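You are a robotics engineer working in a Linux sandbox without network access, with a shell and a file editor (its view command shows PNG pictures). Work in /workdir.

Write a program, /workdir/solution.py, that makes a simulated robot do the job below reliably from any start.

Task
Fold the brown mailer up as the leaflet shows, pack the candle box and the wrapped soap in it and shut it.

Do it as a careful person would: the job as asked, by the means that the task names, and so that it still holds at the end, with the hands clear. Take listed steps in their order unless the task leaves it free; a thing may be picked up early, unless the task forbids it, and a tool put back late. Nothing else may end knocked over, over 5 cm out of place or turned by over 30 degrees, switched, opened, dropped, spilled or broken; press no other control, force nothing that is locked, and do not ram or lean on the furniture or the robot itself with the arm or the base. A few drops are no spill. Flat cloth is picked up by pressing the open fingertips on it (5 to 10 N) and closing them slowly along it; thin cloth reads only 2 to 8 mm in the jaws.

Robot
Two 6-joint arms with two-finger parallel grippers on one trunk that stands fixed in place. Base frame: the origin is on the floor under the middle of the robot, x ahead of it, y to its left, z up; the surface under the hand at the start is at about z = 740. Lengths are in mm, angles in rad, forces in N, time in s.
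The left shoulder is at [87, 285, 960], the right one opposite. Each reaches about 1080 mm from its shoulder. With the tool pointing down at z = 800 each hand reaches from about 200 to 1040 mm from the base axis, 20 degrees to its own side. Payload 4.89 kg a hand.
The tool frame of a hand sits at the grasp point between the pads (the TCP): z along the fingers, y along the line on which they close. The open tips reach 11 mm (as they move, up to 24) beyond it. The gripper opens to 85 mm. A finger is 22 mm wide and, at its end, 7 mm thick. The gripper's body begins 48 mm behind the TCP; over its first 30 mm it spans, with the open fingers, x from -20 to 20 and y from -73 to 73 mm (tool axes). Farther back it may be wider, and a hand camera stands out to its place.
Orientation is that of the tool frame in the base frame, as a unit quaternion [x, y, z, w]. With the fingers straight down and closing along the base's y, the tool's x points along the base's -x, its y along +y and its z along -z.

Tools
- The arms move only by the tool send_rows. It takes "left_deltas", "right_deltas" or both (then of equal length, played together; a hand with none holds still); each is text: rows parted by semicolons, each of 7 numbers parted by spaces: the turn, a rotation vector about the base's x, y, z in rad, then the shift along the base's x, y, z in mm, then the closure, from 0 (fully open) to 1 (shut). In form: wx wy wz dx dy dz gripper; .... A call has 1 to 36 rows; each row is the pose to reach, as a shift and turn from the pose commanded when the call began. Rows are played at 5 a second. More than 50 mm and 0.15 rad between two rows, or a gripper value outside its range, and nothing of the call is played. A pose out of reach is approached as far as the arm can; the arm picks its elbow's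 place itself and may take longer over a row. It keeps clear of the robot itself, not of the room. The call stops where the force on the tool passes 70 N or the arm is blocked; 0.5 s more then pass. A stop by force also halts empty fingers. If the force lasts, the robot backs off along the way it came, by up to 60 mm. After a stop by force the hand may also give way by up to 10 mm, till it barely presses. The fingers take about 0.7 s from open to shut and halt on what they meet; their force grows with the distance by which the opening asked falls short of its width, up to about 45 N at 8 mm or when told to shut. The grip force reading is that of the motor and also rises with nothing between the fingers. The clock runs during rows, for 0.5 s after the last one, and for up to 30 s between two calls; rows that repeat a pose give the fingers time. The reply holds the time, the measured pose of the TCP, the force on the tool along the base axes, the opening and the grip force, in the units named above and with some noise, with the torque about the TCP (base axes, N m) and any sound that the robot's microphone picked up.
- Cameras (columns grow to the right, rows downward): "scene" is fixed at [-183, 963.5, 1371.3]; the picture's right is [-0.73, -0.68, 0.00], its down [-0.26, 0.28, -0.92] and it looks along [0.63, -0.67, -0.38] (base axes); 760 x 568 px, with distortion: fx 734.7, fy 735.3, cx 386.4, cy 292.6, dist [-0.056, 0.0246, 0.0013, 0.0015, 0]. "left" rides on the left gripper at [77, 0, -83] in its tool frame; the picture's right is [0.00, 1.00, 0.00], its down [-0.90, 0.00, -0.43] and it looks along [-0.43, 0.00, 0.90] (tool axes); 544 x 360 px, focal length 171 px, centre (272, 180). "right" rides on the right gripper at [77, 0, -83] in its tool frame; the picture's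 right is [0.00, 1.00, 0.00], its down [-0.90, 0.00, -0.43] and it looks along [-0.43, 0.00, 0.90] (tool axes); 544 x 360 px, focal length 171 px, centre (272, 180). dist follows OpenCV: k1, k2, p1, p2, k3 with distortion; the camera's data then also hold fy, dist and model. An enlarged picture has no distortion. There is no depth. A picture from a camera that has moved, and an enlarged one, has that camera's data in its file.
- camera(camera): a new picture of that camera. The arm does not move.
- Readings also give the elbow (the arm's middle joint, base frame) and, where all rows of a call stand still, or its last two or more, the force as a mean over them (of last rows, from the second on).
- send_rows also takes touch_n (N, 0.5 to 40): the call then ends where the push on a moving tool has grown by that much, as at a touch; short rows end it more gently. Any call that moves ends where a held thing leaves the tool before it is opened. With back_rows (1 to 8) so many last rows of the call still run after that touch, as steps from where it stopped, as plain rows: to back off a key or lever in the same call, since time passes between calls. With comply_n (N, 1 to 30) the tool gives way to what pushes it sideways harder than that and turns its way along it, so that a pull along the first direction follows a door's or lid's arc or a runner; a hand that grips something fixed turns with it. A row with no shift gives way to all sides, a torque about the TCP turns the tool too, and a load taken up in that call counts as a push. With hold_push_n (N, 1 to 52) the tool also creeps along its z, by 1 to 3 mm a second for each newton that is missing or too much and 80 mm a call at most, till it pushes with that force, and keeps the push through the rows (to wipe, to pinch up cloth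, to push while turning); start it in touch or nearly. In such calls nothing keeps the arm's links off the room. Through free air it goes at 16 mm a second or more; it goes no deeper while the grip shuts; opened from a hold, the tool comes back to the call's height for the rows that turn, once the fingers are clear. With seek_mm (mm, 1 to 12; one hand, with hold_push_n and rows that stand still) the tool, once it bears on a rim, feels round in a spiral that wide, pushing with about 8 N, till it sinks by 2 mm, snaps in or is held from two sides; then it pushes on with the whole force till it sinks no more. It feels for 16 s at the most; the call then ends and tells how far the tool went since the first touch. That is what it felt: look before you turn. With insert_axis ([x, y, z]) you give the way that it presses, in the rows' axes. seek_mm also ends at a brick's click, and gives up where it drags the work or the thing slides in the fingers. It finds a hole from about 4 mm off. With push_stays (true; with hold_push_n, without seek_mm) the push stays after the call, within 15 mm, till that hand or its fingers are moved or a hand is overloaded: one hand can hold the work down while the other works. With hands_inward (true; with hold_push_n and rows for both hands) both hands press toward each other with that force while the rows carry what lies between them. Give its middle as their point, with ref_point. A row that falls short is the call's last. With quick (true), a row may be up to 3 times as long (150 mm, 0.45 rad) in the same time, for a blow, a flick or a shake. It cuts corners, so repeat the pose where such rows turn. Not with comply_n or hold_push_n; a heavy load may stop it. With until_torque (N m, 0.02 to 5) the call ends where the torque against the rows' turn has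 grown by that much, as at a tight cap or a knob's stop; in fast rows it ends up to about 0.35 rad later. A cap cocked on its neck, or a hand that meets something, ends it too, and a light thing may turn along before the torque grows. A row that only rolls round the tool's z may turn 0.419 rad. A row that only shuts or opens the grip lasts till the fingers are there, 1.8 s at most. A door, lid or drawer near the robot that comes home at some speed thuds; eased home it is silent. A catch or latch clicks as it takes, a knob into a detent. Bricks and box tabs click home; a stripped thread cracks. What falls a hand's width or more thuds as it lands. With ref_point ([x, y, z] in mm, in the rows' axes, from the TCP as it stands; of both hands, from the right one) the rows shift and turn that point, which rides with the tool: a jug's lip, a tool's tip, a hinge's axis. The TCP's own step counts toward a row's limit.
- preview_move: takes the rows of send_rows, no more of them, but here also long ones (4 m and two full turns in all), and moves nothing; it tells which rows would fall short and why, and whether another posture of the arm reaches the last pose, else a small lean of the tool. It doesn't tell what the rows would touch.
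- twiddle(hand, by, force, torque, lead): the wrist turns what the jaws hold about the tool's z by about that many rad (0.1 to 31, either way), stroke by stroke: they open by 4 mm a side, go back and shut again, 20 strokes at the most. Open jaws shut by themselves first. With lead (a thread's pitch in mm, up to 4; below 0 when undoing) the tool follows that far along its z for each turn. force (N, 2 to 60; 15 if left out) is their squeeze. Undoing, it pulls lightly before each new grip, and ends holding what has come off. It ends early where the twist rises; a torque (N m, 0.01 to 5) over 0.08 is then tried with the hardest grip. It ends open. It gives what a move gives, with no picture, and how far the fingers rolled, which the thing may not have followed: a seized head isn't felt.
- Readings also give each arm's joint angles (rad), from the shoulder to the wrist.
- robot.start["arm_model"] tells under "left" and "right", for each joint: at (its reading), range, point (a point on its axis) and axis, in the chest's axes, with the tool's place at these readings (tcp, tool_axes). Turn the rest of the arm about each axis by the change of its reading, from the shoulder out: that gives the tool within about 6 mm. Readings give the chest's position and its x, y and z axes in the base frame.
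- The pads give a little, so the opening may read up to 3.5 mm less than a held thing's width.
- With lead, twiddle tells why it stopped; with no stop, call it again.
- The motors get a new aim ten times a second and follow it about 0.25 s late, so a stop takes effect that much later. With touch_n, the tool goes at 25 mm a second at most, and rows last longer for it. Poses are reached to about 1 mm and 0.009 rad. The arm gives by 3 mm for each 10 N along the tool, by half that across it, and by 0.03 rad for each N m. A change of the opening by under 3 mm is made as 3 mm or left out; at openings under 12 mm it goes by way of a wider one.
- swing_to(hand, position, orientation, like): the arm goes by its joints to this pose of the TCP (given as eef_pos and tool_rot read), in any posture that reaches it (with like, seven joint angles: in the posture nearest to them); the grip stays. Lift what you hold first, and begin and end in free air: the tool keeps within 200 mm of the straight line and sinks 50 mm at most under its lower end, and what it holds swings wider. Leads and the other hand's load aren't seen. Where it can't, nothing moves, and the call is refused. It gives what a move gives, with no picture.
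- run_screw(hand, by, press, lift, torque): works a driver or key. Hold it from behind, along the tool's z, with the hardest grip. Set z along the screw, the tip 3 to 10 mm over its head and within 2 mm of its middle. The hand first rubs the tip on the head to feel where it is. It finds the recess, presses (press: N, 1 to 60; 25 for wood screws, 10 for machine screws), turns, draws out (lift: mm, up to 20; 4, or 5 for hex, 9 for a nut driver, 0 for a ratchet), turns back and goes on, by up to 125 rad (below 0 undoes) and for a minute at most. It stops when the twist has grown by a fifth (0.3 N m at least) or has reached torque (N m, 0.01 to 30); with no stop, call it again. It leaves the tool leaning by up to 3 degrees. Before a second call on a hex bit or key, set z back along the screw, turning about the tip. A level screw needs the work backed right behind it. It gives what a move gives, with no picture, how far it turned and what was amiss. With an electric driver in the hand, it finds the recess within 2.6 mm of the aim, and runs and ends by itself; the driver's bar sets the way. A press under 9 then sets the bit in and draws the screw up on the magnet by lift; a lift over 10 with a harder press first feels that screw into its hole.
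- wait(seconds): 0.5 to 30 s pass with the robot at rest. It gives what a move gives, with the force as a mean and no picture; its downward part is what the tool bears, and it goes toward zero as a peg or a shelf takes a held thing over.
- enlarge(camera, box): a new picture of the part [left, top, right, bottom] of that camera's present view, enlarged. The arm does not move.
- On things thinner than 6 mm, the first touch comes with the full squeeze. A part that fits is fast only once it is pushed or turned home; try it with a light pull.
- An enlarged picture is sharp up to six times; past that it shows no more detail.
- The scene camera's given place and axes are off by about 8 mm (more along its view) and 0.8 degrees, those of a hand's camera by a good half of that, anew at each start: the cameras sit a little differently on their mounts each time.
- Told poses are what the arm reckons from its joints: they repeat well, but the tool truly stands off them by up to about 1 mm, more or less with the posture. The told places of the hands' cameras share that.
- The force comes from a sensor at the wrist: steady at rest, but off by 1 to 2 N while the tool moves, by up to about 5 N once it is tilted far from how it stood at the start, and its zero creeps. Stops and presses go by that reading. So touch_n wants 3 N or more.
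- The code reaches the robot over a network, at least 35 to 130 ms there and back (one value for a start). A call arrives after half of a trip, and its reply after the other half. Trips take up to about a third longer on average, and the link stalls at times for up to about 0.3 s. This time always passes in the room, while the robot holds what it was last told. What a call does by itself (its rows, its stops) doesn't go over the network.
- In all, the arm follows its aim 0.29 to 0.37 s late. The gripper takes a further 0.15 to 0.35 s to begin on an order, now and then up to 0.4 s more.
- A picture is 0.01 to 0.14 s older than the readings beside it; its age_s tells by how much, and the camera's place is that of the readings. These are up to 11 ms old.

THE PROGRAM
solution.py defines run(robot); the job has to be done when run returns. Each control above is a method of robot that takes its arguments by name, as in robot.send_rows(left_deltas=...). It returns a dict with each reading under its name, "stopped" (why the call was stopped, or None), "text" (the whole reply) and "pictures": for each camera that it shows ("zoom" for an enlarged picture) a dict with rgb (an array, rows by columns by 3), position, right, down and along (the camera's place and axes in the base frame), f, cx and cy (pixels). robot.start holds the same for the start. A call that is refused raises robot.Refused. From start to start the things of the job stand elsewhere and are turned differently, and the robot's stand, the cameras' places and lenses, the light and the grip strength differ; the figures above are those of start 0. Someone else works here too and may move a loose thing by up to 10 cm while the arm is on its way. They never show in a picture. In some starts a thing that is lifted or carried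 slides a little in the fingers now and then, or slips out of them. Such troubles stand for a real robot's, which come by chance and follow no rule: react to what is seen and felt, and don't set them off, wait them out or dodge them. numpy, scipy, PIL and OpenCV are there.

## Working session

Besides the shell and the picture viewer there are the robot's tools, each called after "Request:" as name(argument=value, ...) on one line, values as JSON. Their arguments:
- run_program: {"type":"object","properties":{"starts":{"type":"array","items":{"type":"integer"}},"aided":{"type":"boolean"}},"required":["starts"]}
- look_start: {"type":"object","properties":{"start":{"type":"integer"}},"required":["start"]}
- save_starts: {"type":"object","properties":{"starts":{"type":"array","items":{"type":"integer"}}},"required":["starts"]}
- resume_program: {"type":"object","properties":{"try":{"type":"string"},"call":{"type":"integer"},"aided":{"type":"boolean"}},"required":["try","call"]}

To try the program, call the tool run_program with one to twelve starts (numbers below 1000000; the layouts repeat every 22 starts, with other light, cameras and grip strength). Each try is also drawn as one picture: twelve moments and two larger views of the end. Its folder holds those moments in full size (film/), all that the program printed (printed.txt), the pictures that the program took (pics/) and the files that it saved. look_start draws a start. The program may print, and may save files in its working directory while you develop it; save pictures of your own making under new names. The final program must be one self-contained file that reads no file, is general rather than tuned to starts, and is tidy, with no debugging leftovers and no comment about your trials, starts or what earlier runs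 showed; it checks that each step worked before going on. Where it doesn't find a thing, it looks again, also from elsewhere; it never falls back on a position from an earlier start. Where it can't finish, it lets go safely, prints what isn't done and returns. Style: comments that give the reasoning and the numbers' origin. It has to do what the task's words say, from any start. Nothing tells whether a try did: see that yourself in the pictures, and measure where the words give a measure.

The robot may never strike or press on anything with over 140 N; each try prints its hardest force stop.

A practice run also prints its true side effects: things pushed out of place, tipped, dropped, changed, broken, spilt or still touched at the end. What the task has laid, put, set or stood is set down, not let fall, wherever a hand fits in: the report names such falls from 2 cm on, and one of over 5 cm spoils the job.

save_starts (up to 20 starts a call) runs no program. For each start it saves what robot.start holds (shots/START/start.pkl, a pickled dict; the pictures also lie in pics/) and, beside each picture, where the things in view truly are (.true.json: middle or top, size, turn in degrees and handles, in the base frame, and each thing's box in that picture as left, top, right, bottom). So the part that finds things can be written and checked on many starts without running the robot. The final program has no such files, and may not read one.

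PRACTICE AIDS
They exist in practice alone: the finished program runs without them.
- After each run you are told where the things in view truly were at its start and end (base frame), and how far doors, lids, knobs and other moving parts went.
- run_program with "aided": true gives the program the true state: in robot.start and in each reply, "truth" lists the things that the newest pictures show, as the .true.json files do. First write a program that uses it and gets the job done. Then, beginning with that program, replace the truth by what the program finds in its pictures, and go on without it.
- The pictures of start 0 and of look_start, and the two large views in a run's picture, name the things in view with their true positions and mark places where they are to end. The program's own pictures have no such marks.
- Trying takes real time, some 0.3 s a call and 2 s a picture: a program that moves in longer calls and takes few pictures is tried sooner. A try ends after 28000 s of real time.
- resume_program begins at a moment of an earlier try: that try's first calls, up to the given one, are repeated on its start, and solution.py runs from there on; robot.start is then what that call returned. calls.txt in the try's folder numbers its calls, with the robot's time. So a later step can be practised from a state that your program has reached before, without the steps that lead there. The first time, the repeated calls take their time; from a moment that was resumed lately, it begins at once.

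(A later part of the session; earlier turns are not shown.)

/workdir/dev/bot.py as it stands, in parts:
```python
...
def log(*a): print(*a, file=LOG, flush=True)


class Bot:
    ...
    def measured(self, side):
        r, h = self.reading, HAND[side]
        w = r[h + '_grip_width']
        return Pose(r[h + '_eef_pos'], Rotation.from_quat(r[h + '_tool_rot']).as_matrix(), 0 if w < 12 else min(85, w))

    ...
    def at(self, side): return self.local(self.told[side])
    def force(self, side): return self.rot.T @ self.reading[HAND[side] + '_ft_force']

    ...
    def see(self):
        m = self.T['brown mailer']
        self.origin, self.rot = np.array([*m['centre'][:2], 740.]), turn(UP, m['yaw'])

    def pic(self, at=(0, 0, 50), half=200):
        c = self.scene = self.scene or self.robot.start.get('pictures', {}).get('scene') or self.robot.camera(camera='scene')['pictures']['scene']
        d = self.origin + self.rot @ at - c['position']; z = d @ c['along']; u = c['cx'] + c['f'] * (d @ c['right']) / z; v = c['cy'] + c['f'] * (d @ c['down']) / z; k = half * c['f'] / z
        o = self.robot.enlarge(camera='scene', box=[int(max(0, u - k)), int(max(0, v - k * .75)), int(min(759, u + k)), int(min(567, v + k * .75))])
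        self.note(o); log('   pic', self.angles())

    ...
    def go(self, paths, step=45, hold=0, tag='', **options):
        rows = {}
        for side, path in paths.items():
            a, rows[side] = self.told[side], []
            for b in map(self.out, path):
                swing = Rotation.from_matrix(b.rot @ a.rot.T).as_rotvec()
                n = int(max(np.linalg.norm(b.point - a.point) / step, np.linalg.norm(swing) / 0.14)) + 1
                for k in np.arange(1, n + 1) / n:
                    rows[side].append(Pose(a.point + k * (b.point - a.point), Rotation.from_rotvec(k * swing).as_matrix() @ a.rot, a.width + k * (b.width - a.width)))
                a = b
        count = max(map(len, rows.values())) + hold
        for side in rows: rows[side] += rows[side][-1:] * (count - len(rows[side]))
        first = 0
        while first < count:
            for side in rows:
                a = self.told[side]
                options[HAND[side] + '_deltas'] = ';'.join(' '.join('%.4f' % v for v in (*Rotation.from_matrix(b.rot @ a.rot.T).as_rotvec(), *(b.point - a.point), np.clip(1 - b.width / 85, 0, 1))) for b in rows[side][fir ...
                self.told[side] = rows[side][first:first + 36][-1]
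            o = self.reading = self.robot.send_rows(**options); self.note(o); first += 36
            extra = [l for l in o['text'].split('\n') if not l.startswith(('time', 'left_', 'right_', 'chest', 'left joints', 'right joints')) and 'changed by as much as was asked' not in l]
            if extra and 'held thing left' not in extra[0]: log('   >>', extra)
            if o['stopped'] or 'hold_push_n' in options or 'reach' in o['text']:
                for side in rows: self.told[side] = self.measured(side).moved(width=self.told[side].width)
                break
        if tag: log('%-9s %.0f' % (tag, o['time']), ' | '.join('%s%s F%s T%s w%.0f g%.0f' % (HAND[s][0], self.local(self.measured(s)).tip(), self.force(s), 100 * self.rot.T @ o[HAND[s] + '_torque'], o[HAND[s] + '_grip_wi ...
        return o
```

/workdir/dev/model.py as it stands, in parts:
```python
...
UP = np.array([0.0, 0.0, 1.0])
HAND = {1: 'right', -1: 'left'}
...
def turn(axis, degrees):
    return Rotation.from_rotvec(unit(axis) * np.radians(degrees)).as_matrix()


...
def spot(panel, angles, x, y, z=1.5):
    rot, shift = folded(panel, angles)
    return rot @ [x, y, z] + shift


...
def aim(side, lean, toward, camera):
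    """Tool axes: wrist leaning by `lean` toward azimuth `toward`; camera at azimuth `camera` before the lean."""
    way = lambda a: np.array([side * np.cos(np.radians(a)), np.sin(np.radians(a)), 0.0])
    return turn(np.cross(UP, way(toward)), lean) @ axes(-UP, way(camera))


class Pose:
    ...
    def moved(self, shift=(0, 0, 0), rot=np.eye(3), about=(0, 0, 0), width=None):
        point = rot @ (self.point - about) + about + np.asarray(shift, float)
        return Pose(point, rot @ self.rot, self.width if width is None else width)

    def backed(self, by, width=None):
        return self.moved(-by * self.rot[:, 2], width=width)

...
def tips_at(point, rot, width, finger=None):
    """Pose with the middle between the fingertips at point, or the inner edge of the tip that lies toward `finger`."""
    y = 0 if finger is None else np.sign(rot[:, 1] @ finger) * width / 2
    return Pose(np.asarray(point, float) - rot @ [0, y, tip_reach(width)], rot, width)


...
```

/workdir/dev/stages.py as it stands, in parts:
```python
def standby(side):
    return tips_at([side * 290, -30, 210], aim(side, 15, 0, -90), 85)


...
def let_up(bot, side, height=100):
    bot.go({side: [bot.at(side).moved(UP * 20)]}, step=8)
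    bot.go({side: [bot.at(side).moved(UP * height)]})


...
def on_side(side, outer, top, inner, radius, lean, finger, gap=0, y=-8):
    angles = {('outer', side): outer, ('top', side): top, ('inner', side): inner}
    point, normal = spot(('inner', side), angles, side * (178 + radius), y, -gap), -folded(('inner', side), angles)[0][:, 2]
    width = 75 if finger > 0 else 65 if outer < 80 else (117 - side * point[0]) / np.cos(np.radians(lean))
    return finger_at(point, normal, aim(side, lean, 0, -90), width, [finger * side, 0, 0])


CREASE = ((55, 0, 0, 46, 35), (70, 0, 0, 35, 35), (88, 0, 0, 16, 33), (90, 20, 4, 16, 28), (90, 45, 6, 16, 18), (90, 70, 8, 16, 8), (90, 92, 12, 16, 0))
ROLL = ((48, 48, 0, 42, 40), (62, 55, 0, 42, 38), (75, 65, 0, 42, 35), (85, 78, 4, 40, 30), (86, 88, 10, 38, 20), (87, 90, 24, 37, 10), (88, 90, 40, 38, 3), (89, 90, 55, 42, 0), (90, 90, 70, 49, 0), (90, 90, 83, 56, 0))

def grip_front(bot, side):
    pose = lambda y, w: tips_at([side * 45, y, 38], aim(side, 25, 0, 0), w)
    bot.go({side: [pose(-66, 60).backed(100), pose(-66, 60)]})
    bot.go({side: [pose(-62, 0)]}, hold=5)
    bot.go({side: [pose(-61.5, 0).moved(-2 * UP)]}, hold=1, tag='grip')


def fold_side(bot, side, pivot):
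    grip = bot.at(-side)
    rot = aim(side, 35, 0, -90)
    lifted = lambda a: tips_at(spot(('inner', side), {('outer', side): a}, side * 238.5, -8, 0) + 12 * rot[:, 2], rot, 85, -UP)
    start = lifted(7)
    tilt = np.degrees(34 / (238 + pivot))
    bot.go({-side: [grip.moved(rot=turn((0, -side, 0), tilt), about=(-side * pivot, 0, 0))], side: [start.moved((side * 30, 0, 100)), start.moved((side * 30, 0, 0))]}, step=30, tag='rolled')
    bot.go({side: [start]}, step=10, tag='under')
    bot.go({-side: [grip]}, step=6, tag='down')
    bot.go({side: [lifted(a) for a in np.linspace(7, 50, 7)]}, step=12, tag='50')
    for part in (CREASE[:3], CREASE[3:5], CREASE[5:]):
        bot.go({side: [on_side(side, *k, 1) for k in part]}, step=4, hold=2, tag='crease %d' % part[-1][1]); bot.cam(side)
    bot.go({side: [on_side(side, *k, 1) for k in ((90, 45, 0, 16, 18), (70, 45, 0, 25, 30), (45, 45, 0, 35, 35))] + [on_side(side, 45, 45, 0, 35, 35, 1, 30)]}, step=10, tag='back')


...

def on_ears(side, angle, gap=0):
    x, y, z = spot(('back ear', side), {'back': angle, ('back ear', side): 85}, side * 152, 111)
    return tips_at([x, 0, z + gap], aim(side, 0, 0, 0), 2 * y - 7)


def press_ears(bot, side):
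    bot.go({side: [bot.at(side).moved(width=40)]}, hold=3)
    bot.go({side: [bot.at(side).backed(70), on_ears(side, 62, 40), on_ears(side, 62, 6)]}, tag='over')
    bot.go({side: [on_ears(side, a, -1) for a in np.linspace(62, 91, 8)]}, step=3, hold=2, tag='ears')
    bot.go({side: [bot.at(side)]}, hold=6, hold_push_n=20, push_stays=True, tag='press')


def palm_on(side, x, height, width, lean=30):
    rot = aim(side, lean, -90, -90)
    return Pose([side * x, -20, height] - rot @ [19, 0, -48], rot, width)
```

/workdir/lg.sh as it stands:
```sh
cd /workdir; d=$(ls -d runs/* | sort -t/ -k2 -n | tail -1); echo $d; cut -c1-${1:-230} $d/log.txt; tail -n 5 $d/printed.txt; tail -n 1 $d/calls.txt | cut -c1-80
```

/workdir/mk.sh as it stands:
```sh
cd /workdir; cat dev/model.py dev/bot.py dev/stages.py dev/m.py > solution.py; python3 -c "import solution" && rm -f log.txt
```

```bash
cd /workdir; sh lg.sh | grep -v cam
```

```text
runs/033_start2
up        297 r[105. -10.  84.] F[-0. -0.  0.] T[-1.  0.  2.] w0 g37 (19)  M[565   2 742] -88 t0 BW=91 FW=91 LBE=85 LFE=85 LLW=-2 RIW=101 ROW=90 RWT=78
down      299 r[105. -10.  68.] F[0. 0. 0.] T[-3.  7.  1.] w0 g37 (19)  M[565   3 742] -88 t0 BW=91 FW=91 LBE=85 LFE=85 LLW=-2 RIW=101 ROW=90 RWT=78
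down      301 r[105. -10.  67.] F[ 1. -0.  4.] T[-3.  8.  0.] w0 g37 (21)  M[565   3 741] -88 t0 BW=91 FW=91 LBE=85 LFE=85 LLW=-2 RIW=101 ROW=90 RWT=78
   >> ['heard: click, click']
down      302 r[105. -10.  66.] F[ 1. -1. 11.] T[-11.   4.   0.] w0 g37 (21)  M[565   3 741] -88 t0 BW=91 FW=91 LBE=85 LFE=85 LLW=-2 RIW=99 ROW=90 RWT=80
down      304 r[105. -10.  66.] F[ 2. -3. 19.] T[-15.   4.  -1.] w0 g36 (20)  M[565   3 741] -88 t0 BW=91 FW=91 LBE=85 LFE=85 LLW=-2 RIW=99 ROW=90 RWT=80
down      305 r[105. -10.  66.] F[ 1. -5. 25.] T[-20.   4.  -2.] w0 g36 (20)  M[565   3 741] -88 t0 BW=91 FW=91 LBE=85 LFE=85 LLW=-2 RIW=96 ROW=90 RWT=85
down      307 r[104. -10.  65.] F[ 1. -6. 30.] T[-27.  12.  -2.] w0 g36 (20)  M[565   3 741] -88 t0 BW=91 FW=91 LBE=85 LFE=85 LLW=-2 RIW=93 ROW=90 RWT=88
down      308 r[104. -10.  65.] F[ 1. -8. 37.] T[-29.   3.  -1.] w0 g36 (20)  M[565   3 741] -88 t0 BW=91 FW=91 LBE=85 LFE=85 LLW=-2 RIW=89 ROW=90 RWT=91
down      310 r[104. -10.  65.] F[ 2. -9. 44.] T[-37.  -1.   2.] w0 g36 (19)  M[565   3 741] -88 t0 BW=91 FW=91 LBE=85 LFE=84 LLW=-2 RIW=87 ROW=90 RWT=94
up        312 r[105. -10.  84.] F[ 0.  0. -0.] T[-7.  5.  0.] w0 g37 (21)  M[565   3 742] -88 t0 BW=91 FW=91 LBE=85 LFE=84 LLW=-2 RIW=87 ROW=90 RWT=93
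done      319 r[290. -30. 209.] F[0. 0. 0.] T[-5.  1.  3.] w85 g0 | l[-290.  -31.  202.] F[-1. -0. -1.] T[  2. -14.  -2.] w85 g0  M[566   3 741] -89 t0 LBE=85 LFE=84 RIW=87 ROW=90 RWT=93
   pic M[566   3 741] -89 t0 LBE=85 LFE=84 RFE=90 RIW=87 ROW=90 RWT=93
132 319.0 s enlarge
```

```bash
cd /workdir
python3 - <<'E'
s=open('dev/bot.py').read()
s=s.replace("""        rows = {}
        for side, path in paths.items():
""","""        rows = {}
        for side, path in paths.items():
            if np.linalg.norm(self.force(side)) < 3 and np.linalg.norm(self.measured(side).point - self.told[side].point) > 2.5:
                self.told[side] = self.measured(side).moved(width=self.told[side].width)
""")
open('dev/bot.py','w').write(s)
s=open('dev/stages.py').read()
s=s.replace("(90, 45, 6, 16, 18), (90, 70, 8, 16, 8), (90, 92, 12, 16, 0))","(90, 45, 6, 16, 18), (90, 66, 8, 16, 10))")
s=s.replace(", (90, 90, 83, 56, 0))",")").replace("ROLL = ((48, 48, 0, 42, 40)","ROLL = ((48, 35, 0, 42, 40)")
a=s.index("def fold_side"); b=s.index("def on_ears")
s=s[:a]+'''def crease_side(bot, side, pivot):
    grip = bot.at(-side)
    rot = aim(side, 35, 0, -90)
    lifted = lambda a: tips_at(spot(('inner', side), {('outer', side): a}, side * 238.5, -8, 0) + 12 * rot[:, 2], rot, 85, -UP)
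    start = lifted(7)
    tilt = np.degrees(34 / (238 + pivot))
    bot.go({-side: [grip.moved(rot=turn((0, -side, 0), tilt), about=(-side * pivot, 0, 0))], side: [start.moved((side * 30, 0, 100)), start.moved((side * 30, 0, 0))]}, step=30, tag='rolled')
    bot.go({side: [start]}, step=10, tag='under')
    bot.go({-side: [grip]}, step=6, tag='down')
    bot.go({side: [lifted(a) for a in np.linspace(7, 50, 7)]}, step=12, tag='50')
    bot.go({side: [on_side(side, *k, 1) for k in CREASE]}, step=5, hold=2, tag='crease')
    bot.go({side: [on_side(side, *k, 1) for k in ((90, 35, 0, 16, 20), (70, 35, 0, 25, 30), (45, 35, 0, 35, 35))] + [on_side(side, 45, 35, 0, 35, 35, 1, 30)]}, step=10, tag='back')


def roll_side(bot, side):
    start = on_side(side, *ROLL[0], -1, 20)
    bot.go({side: [start.moved((0, 0, 30)), start]})
    for part in (ROLL[:6], ROLL[6:]):
        bot.go({side: [on_side(side, *k, -1) for k in part]}, step=5, hold=1, tag='roll %d' % part[-1][2])
    bot.go({side: [palm_on(side, 100, 72, 33)]}, step=6, tag='lean')
    bot.go({side: [palm_on(side, 104.9, 70, w) for w in (13, 7.5)]}, step=1.5, hold=4, tag='squeeze')
    bot.go({side: [bot.at(side)]}, hold=10, hold_push_n=50, insert_axis=[0, 0, -1], tag='push')
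    bot.go({side: [bot.at(side).moved(UP * 18)]}, step=6, hold=1, tag='up')
    bot.go({side: [bot.at(side).moved(width=40)]}, hold=3, tag='open')
    top = tips_at([side * 105, -5, 69], aim(side, 0, 0, -90), 0)
    bot.go({side: [bot.at(side).backed(80), top.moved(UP * 20), top.moved(UP * 19)]}, hold=2)
    bot.go({side: [top]}, step=10)
    bot.go({side: [top]}, hold=8, hold_push_n=42, tag='seat')
    let_up(bot, side, 60)


'''+s[b:]
open('dev/stages.py','w').write(s)
E
cat > dev/m.py <<'E'


def run(robot):
    bot = Bot(robot); bot.see()
    grip_front(bot, -1)
    crease_side(bot, 1, 241)
    press_ears(bot, -1)
    roll_side(bot, 1)
    let_up(bot, -1, 60)
    bot.go({s: [standby(s)] for s in HAND}, tag='done'); bot.pic(half=170); bot.see()
    grip_front(bot, 1)
    crease_side(bot, -1, 110)
    roll_side(bot, -1)
    bot.go({1: [bot.at(1).moved(width=40)]}, hold=3)
    bot.go({1: [bot.at(1).backed(70)]})
    bot.go({s: [standby(s)] for s in HAND}, tag='done'); bot.pic(half=170)
E
sh mk.sh
```

```text
(no output)
```

Request:
resume_program(try="021_start2", call=80, aided=true)

```text
start 2: the program ran to its end; ended at 343 s after 57 calls; force stops 0; side effects: none; picture: runs/034_start2/film.png
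truly, at the start (base frame, mm): brown mailer middle [634.0, -88.0, 741.0], turned -100.0 degrees; candle box middle [610.0, 306.0, 749.0], turned 125.0 degrees; brown mailer inside top [638.0, -89.0, 743.0], turned -100.0 degrees; wrapped soap middle [623.0, -494.0, 750.0], turned 11.0 degrees; brown mailer left front ear middle [567.0, 59.0, 741.0], turned to -0.0 degrees (shut 90.0, open 0.0); brown mailer right inner wall middle [597.0, -294.0, 741.0], turned to 0.0 degrees (shut 90.0, open 0.0); brown mailer right wall top middle [603.0, -260.0, 741.0], turned to 0.0 degrees (shut 90.0, open 0.0); brown mailer right front ear middle [520.0, -202.0, 741.0], turned to -0.0 degrees (shut 90.0, open 0.0); brown mailer right outer wall middle [609.0, -226.0, 741.0], turned to 0.0 degrees (shut 90.0, open 0.0); brown mailer left wall top middle [665.0, 84.0, 741.0], turned to 0.0 degrees (shut 90.0, open 0.0); brown mailer left outer wall middle [658.0, 50.0, 741.0], turned to 0.0 degrees (shut 90.0, open 0.0); brown mailer left inner wall middle [671.0, 118.0, 741.0], turned to 0.0 degrees (shut 90.0, open 0.0); brown mailer front wall middle [542.0, -72.0, 741.0], turned to 0.0 degrees (shut 90.0, open 0.0); brown mailer right back ear middle [701.0, -234.0, 741.0], turned to 0.0 degrees (shut 90.0, open 0.0); brown mailer left back ear middle [747.0, 26.0, 741.0], turned to 0.0 degrees (shut 90.0, open 0.0); brown mailer back wall middle [726.0, -104.0, 741.0], turned to -0.0 degrees (shut 90.0, open 0.0)
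truly, at the end (base frame, mm): brown mailer middle [564.0, -1.0, 741.0], turned -89.0 degrees; candle box middle [611.0, 306.0, 749.0], turned 126.0 degrees; brown mailer inside top [568.0, -1.0, 743.0], turned -89.0 degrees; wrapped soap middle [623.0, -494.0, 750.0], turned 11.0 degrees; brown mailer right wall top middle [566.0, -153.0, 791.0], turned to 39.5 degrees (shut 90.0, open 0.0); brown mailer left wall top middle [561.0, 147.0, 794.0], turned to 36.5 degrees (shut 90.0, open 0.0); brown mailer right inner wall middle [566.0, -126.0, 809.0], turned to 64.5 degrees (shut 90.0, open 0.0); brown mailer right lid wing middle [652.0, -120.0, 863.0], turned to -1.4 degrees (shut 90.0, open 0.0); brown mailer left lid wing middle [648.0, 121.0, 863.0], turned to -1.0 degrees (shut 90.0, open 0.0); brown mailer left inner wall middle [562.0, 118.0, 809.0], turned to 69.6 degrees (shut 90.0, open 0.0); brown mailer right outer wall middle [566.0, -131.0, 765.0], turned to 47.2 degrees (shut 90.0, open 0.0); brown mailer left outer wall middle [561.0, 127.0, 766.0], turned to 51.1 degrees (shut 90.0, open 0.0); brown mailer right front ear middle [523.0, -110.0, 778.0], turned to 84.4 degrees (shut 90.0, open 0.0); brown mailer left front ear middle [519.0, 106.0, 778.0], turned to 83.7 degrees (shut 90.0, open 0.0); brown mailer right back ear middle [606.0, -108.0, 776.0], turned to 84.2 degrees (shut 90.0, open 0.0); brown mailer left back ear middle [602.0, 108.0, 776.0], turned to 83.0 degrees (shut 90.0, open 0.0)
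truly, parts that move: brown mailer left front ear turns from 90 (shut) to 0 (open) degrees: -0 at the start, -0 to 90.6 on the way, 83.7 at the end; brown mailer right inner wall turns from 90 (shut) to 0 (open) degrees: 0 at the start, 0 to 110.8 on the way, 64.5 at the end; brown mailer right wall top turns from 90 (shut) to 0 (open) degrees: 0 at the start, 0 to 71.5 on the way, 39.5 at the end; brown mailer right front ear turns from 90 (shut) to 0 (open) degrees: -0 at the start, -0 to 90.5 on the way, 84.4 at the end; brown mailer right outer wall turns from 90 (shut) to 0 (open) degrees: 0 at the start, 0 to 90.4 on the way, 47.2 at the end; brown mailer left wall top turns from 90 (shut) to 0 (open) degrees: 0 at the start, -0.3 to 68.7 on the way, 36.5 at the end; brown mailer left outer wall turns from 90 (shut) to 0 (open) degrees: 0 at the start, 0 to 90.5 on the way, 51.1 at the end; brown mailer left inner wall turns from 90 (shut) to 0 (open) degrees: 0 at the start, 0 to 123 on the way, 69.6 at the end
```

```bash
cd /workdir; sh lg.sh | grep -v cam | sed -E 's/ T\[[^]]*\]//g; s/[LR][BF]E=(8[3-9]|90) ?//g'
```

```text
runs/034_start2
grip      212 l[-45. -62.  39.] F[-1. -1.  7.] w3 g41 (-0)  M[562   2 741] -89 t0 BW=69 FW=90 
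rolled    214 l[-48. -61.  49.] F[-1. -1. -2.] w3 g41 | r[226.  -8.  30.] F[-0.  1.  1.] w85 g0  M[563   2 752] -89 t5 BW=69 FW=87 LOW=4 
under     216 r[196.  -8.  29.] F[0. 0. 0.] w85 g0 (-2)  M[563   2 752] -89 t5 BW=69 FW=87 LOW=4 
down      217 l[-45. -61.  39.] F[-4. -2.  7.] w3 g41 (-0)  M[563   2 741] -89 t0 BW=69 FW=90 RIW=2 ROW=4 RWT=2
50        220 r[152.  -7. 114.] F[ 1.  0. -1.] w85 g0 (7)  M[563   2 742] -89 t0 BW=69 FW=90 RIW=8 ROW=42 RWT=9
crease    227 r[51. -7. 82.] F[ 3. -1.  6.] w76 g3 (6)  M[564   3 741] -89 t0 BW=69 FW=90 RBE=99 RIW=11 ROW=90 RWT=52
back      231 r[161.  -8. 103.] F[-1. -0.  0.] w75 g0 (6)  M[563   2 742] -89 t0 BW=69 FW=90 ROW=47 RWT=24
over      236 l[-109.   -1.   70.] F[1. 0. 0.] w80 g0 (0)  M[563   2 741] -89 t0 ROW=47 RWT=24
ears      239 l[-109.    1.   52.] F[-0.  0.  5.] w21 g0 (0)  M[563   2 741] -89 t0 ROW=47 RWT=24
press     241 l[-108.    1.   44.] F[-2. -2. 18.] w22 g0 (1)  M[563   2 741] -89 t0 ROW=46 RWT=24
roll 24   250 r[94. -7. 51.] F[1. 0. 4.] w48 g1 (21)  M[563   2 741] -89 t0 FW=91 RIW=41 ROW=90 RWT=71
roll 70   252 r[100.  -7.  19.] F[-1. -0.  2.] w34 g1 (21)  M[563   2 741] -89 t0 FW=91 RIW=88 ROW=90 RWT=72
lean      255 r[100.  33.  20.] F[-1. -0.  1.] w34 g1 (21)  M[564   2 741] -89 t0 BW=91 RIW=92 ROW=89 RWT=70
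squeeze   258 r[105.  33.  17.] F[-1. -1.  2.] w9 g10 (21)  M[564   2 741] -89 t0 BW=91 RIW=111 ROW=90 RWT=69
push      260 r[105.  34.  10.] F[ 4. -5. 49.] w10 g10 (19)  M[564   2 741] -89 t0 BW=91 RIW=110 ROW=90 RWT=70
up        262 r[105.  34.  10.] F[-0.  1. 10.] w9 g10 (20)  M[564   2 741] -89 t0 BW=91 RIW=110 ROW=90 RWT=70
open      265 r[105.  32.  13.] F[1. 1. 2.] w40 g1 (21)  M[564   2 741] -89 t0 BW=91 RIW=100 ROW=90 RWT=65
seat      271 r[105.  -5.  65.] F[  5. -10.  44.] w0 g36 (19)  M[563   1 741] -89 t0 RIW=78 ROW=47 RWT=44
done      279 r[289. -29. 210.] F[-0.  0.  0.] w85 g0 | l[-290.  -30.  209.] F[-1. -0. -2.] w85 g0  M[563   1 741] -89 t0 LFE=82 RIW=65 ROW=47 RWT=40
   pic M[563   1 741] -89 t0 LFE=82 RIW=65 ROW=47 RWT=40
grip      286 r[ 45. -61.  38.] F[ 1. -2. 10.] w3 g41 (-1)  M[564  -1 742] -89 t0 BW=77 FW=90 LFE=82 RIW=64 ROW=47 RWT=40
rolled    288 r[ 49. -60.  44.] F[-1. -1.  6.] w3 g40 | l[-225.   -8.   29.] F[-2. -0. -2.] w85 g0  M[564  -1 751] -89 t5 BW=77 FW=90 LFE=82 RIW=64 ROW=47 RWT=40
under     290 l[-196.   -7.   30.] F[-2. -0. -3.] w85 g0 (5)  M[564  -1 751] -89 t5 BW=77 FW=90 LFE=82 RIW=64 ROW=47 RWT=40
down      291 r[ 46. -60.  38.] F[1. 1. 4.] w3 g41 (-3)  M[564  -1 742] -89 t0 BW=77 FW=90 LFE=82 LOW=4 LWT=2 RIW=64 ROW=47 RWT=40
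50        294 l[-151.   -8.  114.] F[-3. -0. -3.] w85 g0 (7)  M[565  -2 742] -89 t0 FW=90 LIW=9 LOW=40 LWT=10 RIW=64 ROW=47 RWT=40
crease    301 l[-50.  -7.  82.] F[-3.  0.  4.] w76 g2 (7)  M[565  -2 741] -89 t0 BW=76 FW=90 LBE=95 LFE=91 LIW=10 LOW=90 LWT=51 RIW=64 ROW=47 RWT=40
back      305 l[-160.   -7.  103.] F[-2. -1. -2.] w75 g0 (7)  M[564  -1 742] -89 t0 FW=90 LOW=47 LWT=24 RIW=64 ROW=47 RWT=40
roll 24   314 l[-93.  -7.  50.] F[-1. -0.  2.] w48 g0 (7)  M[564  -2 741] -89 t0 FW=90 LBE=95 LIW=64 LOW=90 LWT=52 RIW=64 ROW=47 RWT=40
roll 70   316 l[-95.  -6.  29.] F[10. -2. 22.] w35 g8 (6)  M[564  -2 741] -89 t0 FW=90 LIW=106 LOW=89 LWT=43 RIW=64 ROW=47 RWT=40
lean      318 l[-94.  29.  23.] F[ 13. -10.   7.] w35 g7 (3)  M[569   1 741] -90 t0 BW=78 FW=88 LIW=111 LOW=89 LWT=42 RIW=64 ROW=47 RWT=40
squeeze   321 l[-102.   30.   17.] F[ 5. -9.  2.] w10 g19 (3)  M[569  -1 741] -90 t0 FW=88 LIW=123 LOW=90 LWT=56 RIW=64 ROW=47 RWT=40
push      324 l[-103.   32.   11.] F[  1. -10.  49.] w10 g16 (4)  M[569  -1 742] -90 t0 FW=88 LIW=114 LOW=90 LWT=66 RIW=64 ROW=47 RWT=40
up        325 l[-103.   32.   10.] F[ 6. -5.  7.] w10 g17 (6)  M[569  -1 741] -90 t0 FW=88 LIW=111 LOW=90 LWT=69 RIW=64 ROW=47 RWT=40
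open      328 l[-103.   30.   14.] F[ 2. -3.  2.] w41 g0 (4)  M[568  -2 741] -90 t0 FW=89 LIW=104 LOW=90 LWT=60 RIW=64 ROW=47 RWT=40
seat      334 l[-106.   -4.   66.] F[ -0. -11.  40.] w0 g36 (5)  M[564  -1 741] -89 t0 FW=90 LIW=79 LOW=58 LWT=37 RIW=64 ROW=47 RWT=40
done      343 r[290. -29. 210.] F[0. 0. 0.] w85 g0 | l[-290.  -30.  210.] F[-0. -0. -1.] w85 g0  M[564  -1 741] -89 t0 LIW=70 LOW=51 LWT=36 RIW=64 ROW=47 RWT=40
   pic M[564  -1 741] -89 t0 LIW=70 LOW=51 LWT=36 RIW=64 ROW=47 RWT=40
137 342.9 s enlarge
```

```bash
cd /workdir; grep -E "^(squeeze|push|up) " runs/034_start2/log.txt | cut -c1-90; grep -n " 25[2-9]\." runs/034_start2/calls.txt | cut -c1-40; python3 - <<'E'
import cv2,glob
f=sorted(glob.glob('runs/027*/pics/*zoom.png'))[0]; im=cv2.imread(f); print(im.shape)
h,w=im.shape[:2]; cv2.imwrite('tmp/a.png',cv2.resize(im[int(h*.1):int(h*.75),int(w*.3):int(w*.78)],None,fx=2,fy=2,interpolation=cv2.INTER_CUBIC))
E
```

```text
squeeze   258 r[105.  33.  17.] F[-1. -1.  2.] T[-7. -2. -1.] w9 g10 (21)  M[564   2 741] 
push      260 r[105.  34.  10.] F[ 4. -5. 49.] T[-66.  -8.   2.] w10 g10 (19)  M[564   2 7
up        262 r[105.  34.  10.] F[-0.  1. 10.] T[-28.  -1.   1.] w9 g10 (20)  M[564   2 74
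squeeze   321 l[-102.   30.   17.] F[ 5. -9.  2.] T[ -8.  27. -11.] w10 g19 (3)  M[569  -1
push      324 l[-103.   32.   11.] F[  1. -10.  49.] T[-11.  38.  -6.] w10 g16 (4)  M[569 
up        325 l[-103.   32.   10.] F[ 6. -5.  7.] T[45. 28. -4.] w10 g17 (6)  M[569  -1 74
96:96 252.1 s send_rows
97:97 254.7 s send_rows
98:98 257.5 s send_rows
(568, 760, 3)
```

View /workdir/tmp/a.png

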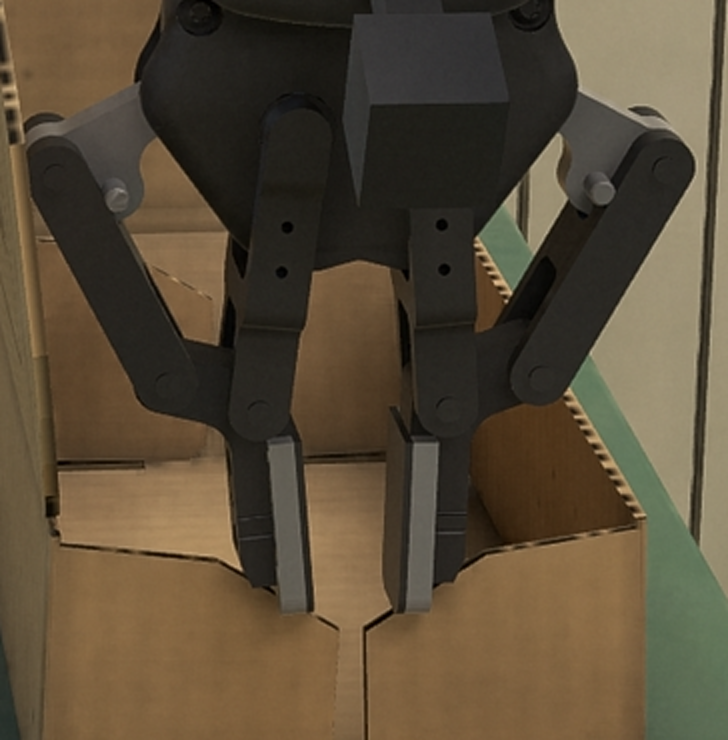

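```bash
cd /workdir; python3 - <<'E'
s=open('dev/stages.py').read()
s=s.replace("def palm_on(side, x, height, width, lean=30):","def palm_on(side, x, height, width, lean=38):").replace("[side * x, -20, height] - rot @ [19, 0, -48]","[side * x, -17, height] - rot @ [11, 0, -50]")
s=s.replace("""    bot.go({side: [palm_on(side, 100, 72, 33)]}""","""    latch(bot, side)


def latch(bot, side):
    bot.go({side: [palm_on(side, 100, 72, 33)]}""")
open('dev/stages.py','w').write(s)
E
cat > dev/m.py <<'E'


def run(robot):
    bot = Bot(robot); bot.origin, bot.rot = np.array([563., 2, 740]), turn(UP, -89)
    latch(bot, 1)
    let_up(bot, -1, 60)
    bot.go({s: [standby(s)] for s in HAND}, tag='done'); bot.pic(half=170); bot.see()
    if bot.T['right outer wall']['now'] < 80: return
    grip_front(bot, 1)
    crease_side(bot, -1, 110)
    roll_side(bot, -1)
    bot.go({1: [bot.at(1).moved(width=40)]}, hold=3)
    bot.go({1: [bot.at(1).backed(70)]})
    bot.go({s: [standby(s)] for s in HAND}, tag='done'); bot.pic(half=170)
E
sh mk.sh
cat > lg.sh <<'E'
cd /workdir; d=$(ls -d runs/* | sort -t/ -k2 -n | tail -1); echo $d; grep -v "   cam" $d/log.txt | sed -E 's/[LR][BF]E=(8[3-9]|90) ?//g' | cut -c1-${1:-230}; tail -n 5 $d/printed.txt; tail -n 1 $d/calls.txt | cut -c1-80
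E
```

```text
(no output)
```

Request:
resume_program(try="034_start2", call=96, aided=true)

```text
start 2: the program ran to its end; ended at 281 s after 15 calls; force stops 0; side effects: none; picture: runs/035_start2/film.png
truly, at the start (base frame, mm): brown mailer middle [634.0, -88.0, 741.0], turned -100.0 degrees; candle box middle [610.0, 306.0, 749.0], turned 125.0 degrees; brown mailer inside top [638.0, -89.0, 743.0], turned -100.0 degrees; wrapped soap middle [623.0, -494.0, 750.0], turned 11.0 degrees; brown mailer left front ear middle [567.0, 59.0, 741.0], turned to -0.0 degrees (shut 90.0, open 0.0); brown mailer right inner wall middle [597.0, -294.0, 741.0], turned to 0.0 degrees (shut 90.0, open 0.0); brown mailer right wall top middle [603.0, -260.0, 741.0], turned to 0.0 degrees (shut 90.0, open 0.0); brown mailer right front ear middle [520.0, -202.0, 741.0], turned to -0.0 degrees (shut 90.0, open 0.0); brown mailer right outer wall middle [609.0, -226.0, 741.0], turned to 0.0 degrees (shut 90.0, open 0.0); brown mailer left wall top middle [665.0, 84.0, 741.0], turned to 0.0 degrees (shut 90.0, open 0.0); brown mailer left outer wall middle [658.0, 50.0, 741.0], turned to 0.0 degrees (shut 90.0, open 0.0); brown mailer left inner wall middle [671.0, 118.0, 741.0], turned to 0.0 degrees (shut 90.0, open 0.0); brown mailer front wall middle [542.0, -72.0, 741.0], turned to 0.0 degrees (shut 90.0, open 0.0); brown mailer right back ear middle [701.0, -234.0, 741.0], turned to 0.0 degrees (shut 90.0, open 0.0); brown mailer left back ear middle [747.0, 26.0, 741.0], turned to 0.0 degrees (shut 90.0, open 0.0); brown mailer back wall middle [726.0, -104.0, 741.0], turned to -0.0 degrees (shut 90.0, open 0.0)
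truly, at the end (base frame, mm): brown mailer middle [562.0, 1.0, 741.0], turned -89.0 degrees; candle box middle [611.0, 306.0, 749.0], turned 126.0 degrees; brown mailer inside top [566.0, 1.0, 743.0], turned -89.0 degrees; wrapped soap middle [623.0, -494.0, 750.0], turned 11.0 degrees; brown mailer right wall top middle [565.0, -146.0, 794.0], turned to 41.7 degrees (shut 90.0, open 0.0); brown mailer right inner wall middle [564.0, -119.0, 812.0], turned to 59.1 degrees (shut 90.0, open 0.0); brown mailer right lid wing middle [658.0, -117.0, 861.0], turned to -1.4 degrees (shut 90.0, open 0.0); brown mailer left lid wing middle [653.0, 123.0, 861.0], turned to -0.9 degrees (shut 90.0, open 0.0); brown mailer left inner wall middle [558.0, 210.0, 742.0], turned to 0.2 degrees (shut 90.0, open 0.0); brown mailer left wall top middle [559.0, 176.0, 742.0], turned to -0.3 degrees (shut 90.0, open 0.0); brown mailer right outer wall middle [564.0, -127.0, 766.0], turned to 51.1 degrees (shut 90.0, open 0.0); brown mailer right front ear middle [521.0, -107.0, 778.0], turned to 84.4 degrees (shut 90.0, open 0.0); brown mailer left front ear middle [517.0, 109.0, 778.0], turned to 82.1 degrees (shut 90.0, open 0.0); brown mailer left outer wall middle [559.0, 141.0, 742.0], turned to 0.2 degrees (shut 90.0, open 0.0); brown mailer right back ear middle [606.0, -106.0, 778.0], turned to 84.4 degrees (shut 90.0, open 0.0); brown mailer left back ear middle [602.0, 110.0, 778.0], turned to 83.3 degrees (shut 90.0, open 0.0)
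truly, parts that move: brown mailer left front ear turns from 90 (shut) to 0 (open) degrees: -0 at the start, -0 to 84.2 on the way, 82.1 at the end; brown mailer right inner wall turns from 90 (shut) to 0 (open) degrees: 0 at the start, 0 to 111.3 on the way, 59.1 at the end; brown mailer right wall top turns from 90 (shut) to 0 (open) degrees: 0 at the start, 0 to 73.4 on the way, 41.7 at the end; brown mailer right front ear turns from 90 (shut) to 0 (open) degrees: -0 at the start, -0 to 90.5 on the way, 84.4 at the end; brown mailer right outer wall turns from 90 (shut) to 0 (open) degrees: 0 at the start, 0 to 90.4 on the way, 51.1 at the end; brown mailer left wall top turns from 90 (shut) to 0 (open) degrees: 0 at the start, -0.3 to 0 on the way, -0.3 at the end; brown mailer left outer wall turns from 90 (shut) to 0 (open) degrees: 0 at the start, 0 to 3.7 on the way, 0.2 at the end; brown mailer left inner wall turns from 90 (shut) to 0 (open) degrees: 0 at the start, 0 to 0.3 on the way, 0.2 at the end
```

```bash
cd /workdir; sh lg.sh
```

```text
runs/035_start2
lean      255 r[100.  37.  20.] F[-1. -0.  1.] T[-3.  1.  2.] w34 g0 (21)  M[564   2 741] -89 t0 BW=91 RIW=92 ROW=89 RWT=70
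squeeze   258 r[105.  37.  18.] F[-1.  1.  4.] T[-3. -9.  2.] w10 g10 (20)  M[564   2 741] -89 t0 BW=91 RIW=111 ROW=90 RWT=69
push      261 r[105.  37.  17.] F[ 3. -1. 50.] T[-107.  -14.    2.] w10 g9 (19)  M[564   2 741] -89 t0 BW=91 RIW=110 ROW=90 RWT=70
up        263 r[105.  37.  17.] F[-0. -1.  8.] T[-55.  -4.   4.] w10 g9 (20)  M[564   2 741] -89 t0 BW=91 RIW=110 ROW=90 RWT=70
open      266 r[105.  36.  19.] F[0. 1. 4.] T[-14.  -3.   3.] w40 g1 (21)  M[564   2 741] -89 t0 BW=91 RIW=96 ROW=90 RWT=68
seat      272 r[104.  -4.  67.] F[  3. -10.  43.] T[-34.  -3.   2.] w0 g36 (18)  M[563   1 741] -89 t0 RIW=56 ROW=89 RWT=73
done      281 r[290. -30. 210.] F[-0.  0.  0.] T[-2. -1.  1.] w85 g0 | l[-290.  -30.  210.] F[-1. -0. -0.] T[  3. -12.  -1.] w85 g0  M[562   1 741] -89 t0 LFE=82 RIW=59 ROW=51 RWT=42
   pic M[562   1 741] -89 t0 LFE=82 RIW=59 ROW=51 RWT=42
111 281.4 s enlarge
```

```bash
cd /workdir; grep -n " 2\(57\|58\|60\|61\)\." runs/035_start2/calls.txt | cut -c1-40
cat > dev/m.py <<'E'


def run(robot):
    bot = Bot(robot); bot.origin, bot.rot = np.array([563., 2, 740]), turn(UP, -89)
    bot.go({1: [bot.at(1).moved(width=7.5)]}, hold=10, tag='wait')
    bot.go({1: [bot.at(1).moved(width=16)]}, hold=5, tag='open')
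    bot.go({1: [bot.at(1)]}, hold=8, tag='wait')
    bot.go({1: [bot.at(1).moved(width=0)]}, hold=8, tag='hard')
    bot.go({1: [bot.at(1)]}, hold=10, tag='wait')
    bot.go({1: [bot.at(1).moved(width=16)]}, hold=8, tag='open')
E
sh mk.sh
```

```text
98:98 258.5 s send_rows
99:99 261.4 s send_rows
```

Request:
resume_program(try="035_start2", call=99, aided=true)

```text
start 2: the program ran to its end; ended at 279 s after 6 calls; force stops 0; side effects: farm mailer right roll is still touched; farm mailer right inner is still touched; farm mailer left front ear is still touched; farm mailer lid is still touched; farm mailer left dust is still touched; farm mailer left back ear is still touched; picture: runs/036_start2/film.png
truly, at the start (base frame, mm): brown mailer middle [634.0, -88.0, 741.0], turned -100.0 degrees; candle box middle [610.0, 306.0, 749.0], turned 125.0 degrees; brown mailer inside top [638.0, -89.0, 743.0], turned -100.0 degrees; wrapped soap middle [623.0, -494.0, 750.0], turned 11.0 degrees; brown mailer left front ear middle [567.0, 59.0, 741.0], turned to -0.0 degrees (shut 90.0, open 0.0); brown mailer right inner wall middle [597.0, -294.0, 741.0], turned to 0.0 degrees (shut 90.0, open 0.0); brown mailer right wall top middle [603.0, -260.0, 741.0], turned to 0.0 degrees (shut 90.0, open 0.0); brown mailer right front ear middle [520.0, -202.0, 741.0], turned to -0.0 degrees (shut 90.0, open 0.0); brown mailer right outer wall middle [609.0, -226.0, 741.0], turned to 0.0 degrees (shut 90.0, open 0.0); brown mailer left wall top middle [665.0, 84.0, 741.0], turned to 0.0 degrees (shut 90.0, open 0.0); brown mailer left outer wall middle [658.0, 50.0, 741.0], turned to 0.0 degrees (shut 90.0, open 0.0); brown mailer left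 inner wall middle [671.0, 118.0, 741.0], turned to 0.0 degrees (shut 90.0, open 0.0); brown mailer front wall middle [542.0, -72.0, 741.0], turned to 0.0 degrees (shut 90.0, open 0.0); brown mailer right back ear middle [701.0, -234.0, 741.0], turned to 0.0 degrees (shut 90.0, open 0.0); brown mailer left back ear middle [747.0, 26.0, 741.0], turned to 0.0 degrees (shut 90.0, open 0.0); brown mailer back wall middle [726.0, -104.0, 741.0], turned to -0.0 degrees (shut 90.0, open 0.0)
truly, at the end (base frame, mm): brown mailer middle [564.0, 2.0, 741.0], turned -89.0 degrees; candle box middle [611.0, 306.0, 749.0], turned 126.0 degrees; brown mailer inside top [568.0, 2.0, 743.0], turned -89.0 degrees; wrapped soap middle [623.0, -494.0, 750.0], turned 11.0 degrees; brown mailer right outer wall middle [566.0, -107.0, 773.0], turned to 90.0 degrees (shut 90.0, open 0.0); brown mailer right inner wall middle [566.0, -98.0, 776.0], turned to 109.0 degrees (shut 90.0, open 0.0); brown mailer right wall top middle [566.0, -103.0, 806.0], turned to 67.4 degrees (shut 90.0, open 0.0); brown mailer left back ear middle [595.0, 110.0, 771.0], turned to 85.0 degrees (shut 90.0, open 0.0); brown mailer left front ear middle [528.0, 109.0, 771.0], turned to 83.6 degrees (shut 90.0, open 0.0); brown mailer right front ear middle [533.0, -104.0, 771.0], turned to 89.6 degrees (shut 90.0, open 0.0); brown mailer left outer wall middle [561.0, 142.0, 742.0], turned to 0.0 degrees (shut 90.0, open 0.0); brown mailer left lid wing middle [625.0, 124.0, 865.0], turned to -1.0 degrees (shut 90.0, open 0.0); brown mailer left wall top middle [560.0, 177.0, 742.0], turned to -0.3 degrees (shut 90.0, open 0.0); brown mailer right lid wing middle [631.0, -117.0, 865.0], turned to -1.5 degrees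 (shut 90.0, open 0.0); brown mailer back wall middle [624.0, 3.0, 773.0], turned to 91.3 degrees (shut 90.0, open 0.0); brown mailer left inner wall middle [559.0, 211.0, 742.0], turned to 0.2 degrees (shut 90.0, open 0.0)
truly, parts that move: brown mailer left front ear turns from 90 (shut) to 0 (open) degrees: -0 at the start, -0 to 84.1 on the way, 83.6 at the end; brown mailer right inner wall turns from 90 (shut) to 0 (open) degrees: 0 at the start, 0 to 112.4 on the way, 109 at the end; brown mailer right wall top turns from 90 (shut) to 0 (open) degrees: 0 at the start, 0 to 71.5 on the way, 67.4 at the end; brown mailer right front ear turns from 90 (shut) to 0 (open) degrees: -0 at the start, -0 to 89.6 on the way, 89.6 at the end; brown mailer right outer wall turns from 90 (shut) to 0 (open) degrees: 0 at the start, 0 to 90.1 on the way, 90 at the end; brown mailer left wall top turns from 90 (shut) to 0 (open) degrees: 0 at the start, -0.3 to 0 on the way, -0.3 at the end; brown mailer left outer wall turns from 90 (shut) to 0 (open) degrees: 0 at the start, 0 to 0 on the way, 0 at the end; brown mailer left inner wall turns from 90 (shut) to 0 (open) degrees: 0 at the start, 0 to 0.2 on the way, 0.2 at the end
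```

```bash
cd /workdir; sh lg.sh
```

```text
runs/036_start2
wait      264 r[105.  37.  17.] F[ 4. -1. 49.] T[-113.  -12.    3.] w10 g10 (20)  M[564   2 741] -89 t0 BW=91 RIW=110 ROW=90 RWT=70
open      267 r[105.  36.  17.] F[-1.  2.  1.] T[-6. -1.  2.] w16 g0 (21)  M[564   2 741] -89 t0 BW=91 RIW=108 ROW=90 RWT=68
wait      270 r[105.  36.  17.] F[-1. -1.  2.] T[-7.  0.  3.] w16 g1 (21)  M[564   2 741] -89 t0 BW=91 RIW=108 ROW=90 RWT=68
hard      273 r[105.  36.  17.] F[-0. -0.  3.] T[-68. -12.  11.] w9 g45 (21)  M[564   2 742] -89 t0 BW=91 RIW=112 ROW=90 RWT=68
wait      276 r[105.  36.  17.] F[ 1. -1.  2.] T[42. -3. 24.] w9 g46 (21)  M[564   2 742] -89 t0 BW=91 RIW=112 ROW=90 RWT=68
open      278 r[105.  37.  17.] F[1. 2. 3.] T[-20.   6.   9.] w16 g0 (20)  M[564   2 741] -89 t0 BW=91 RIW=109 ROW=90 RWT=67
105 278.5 s send_rows
```

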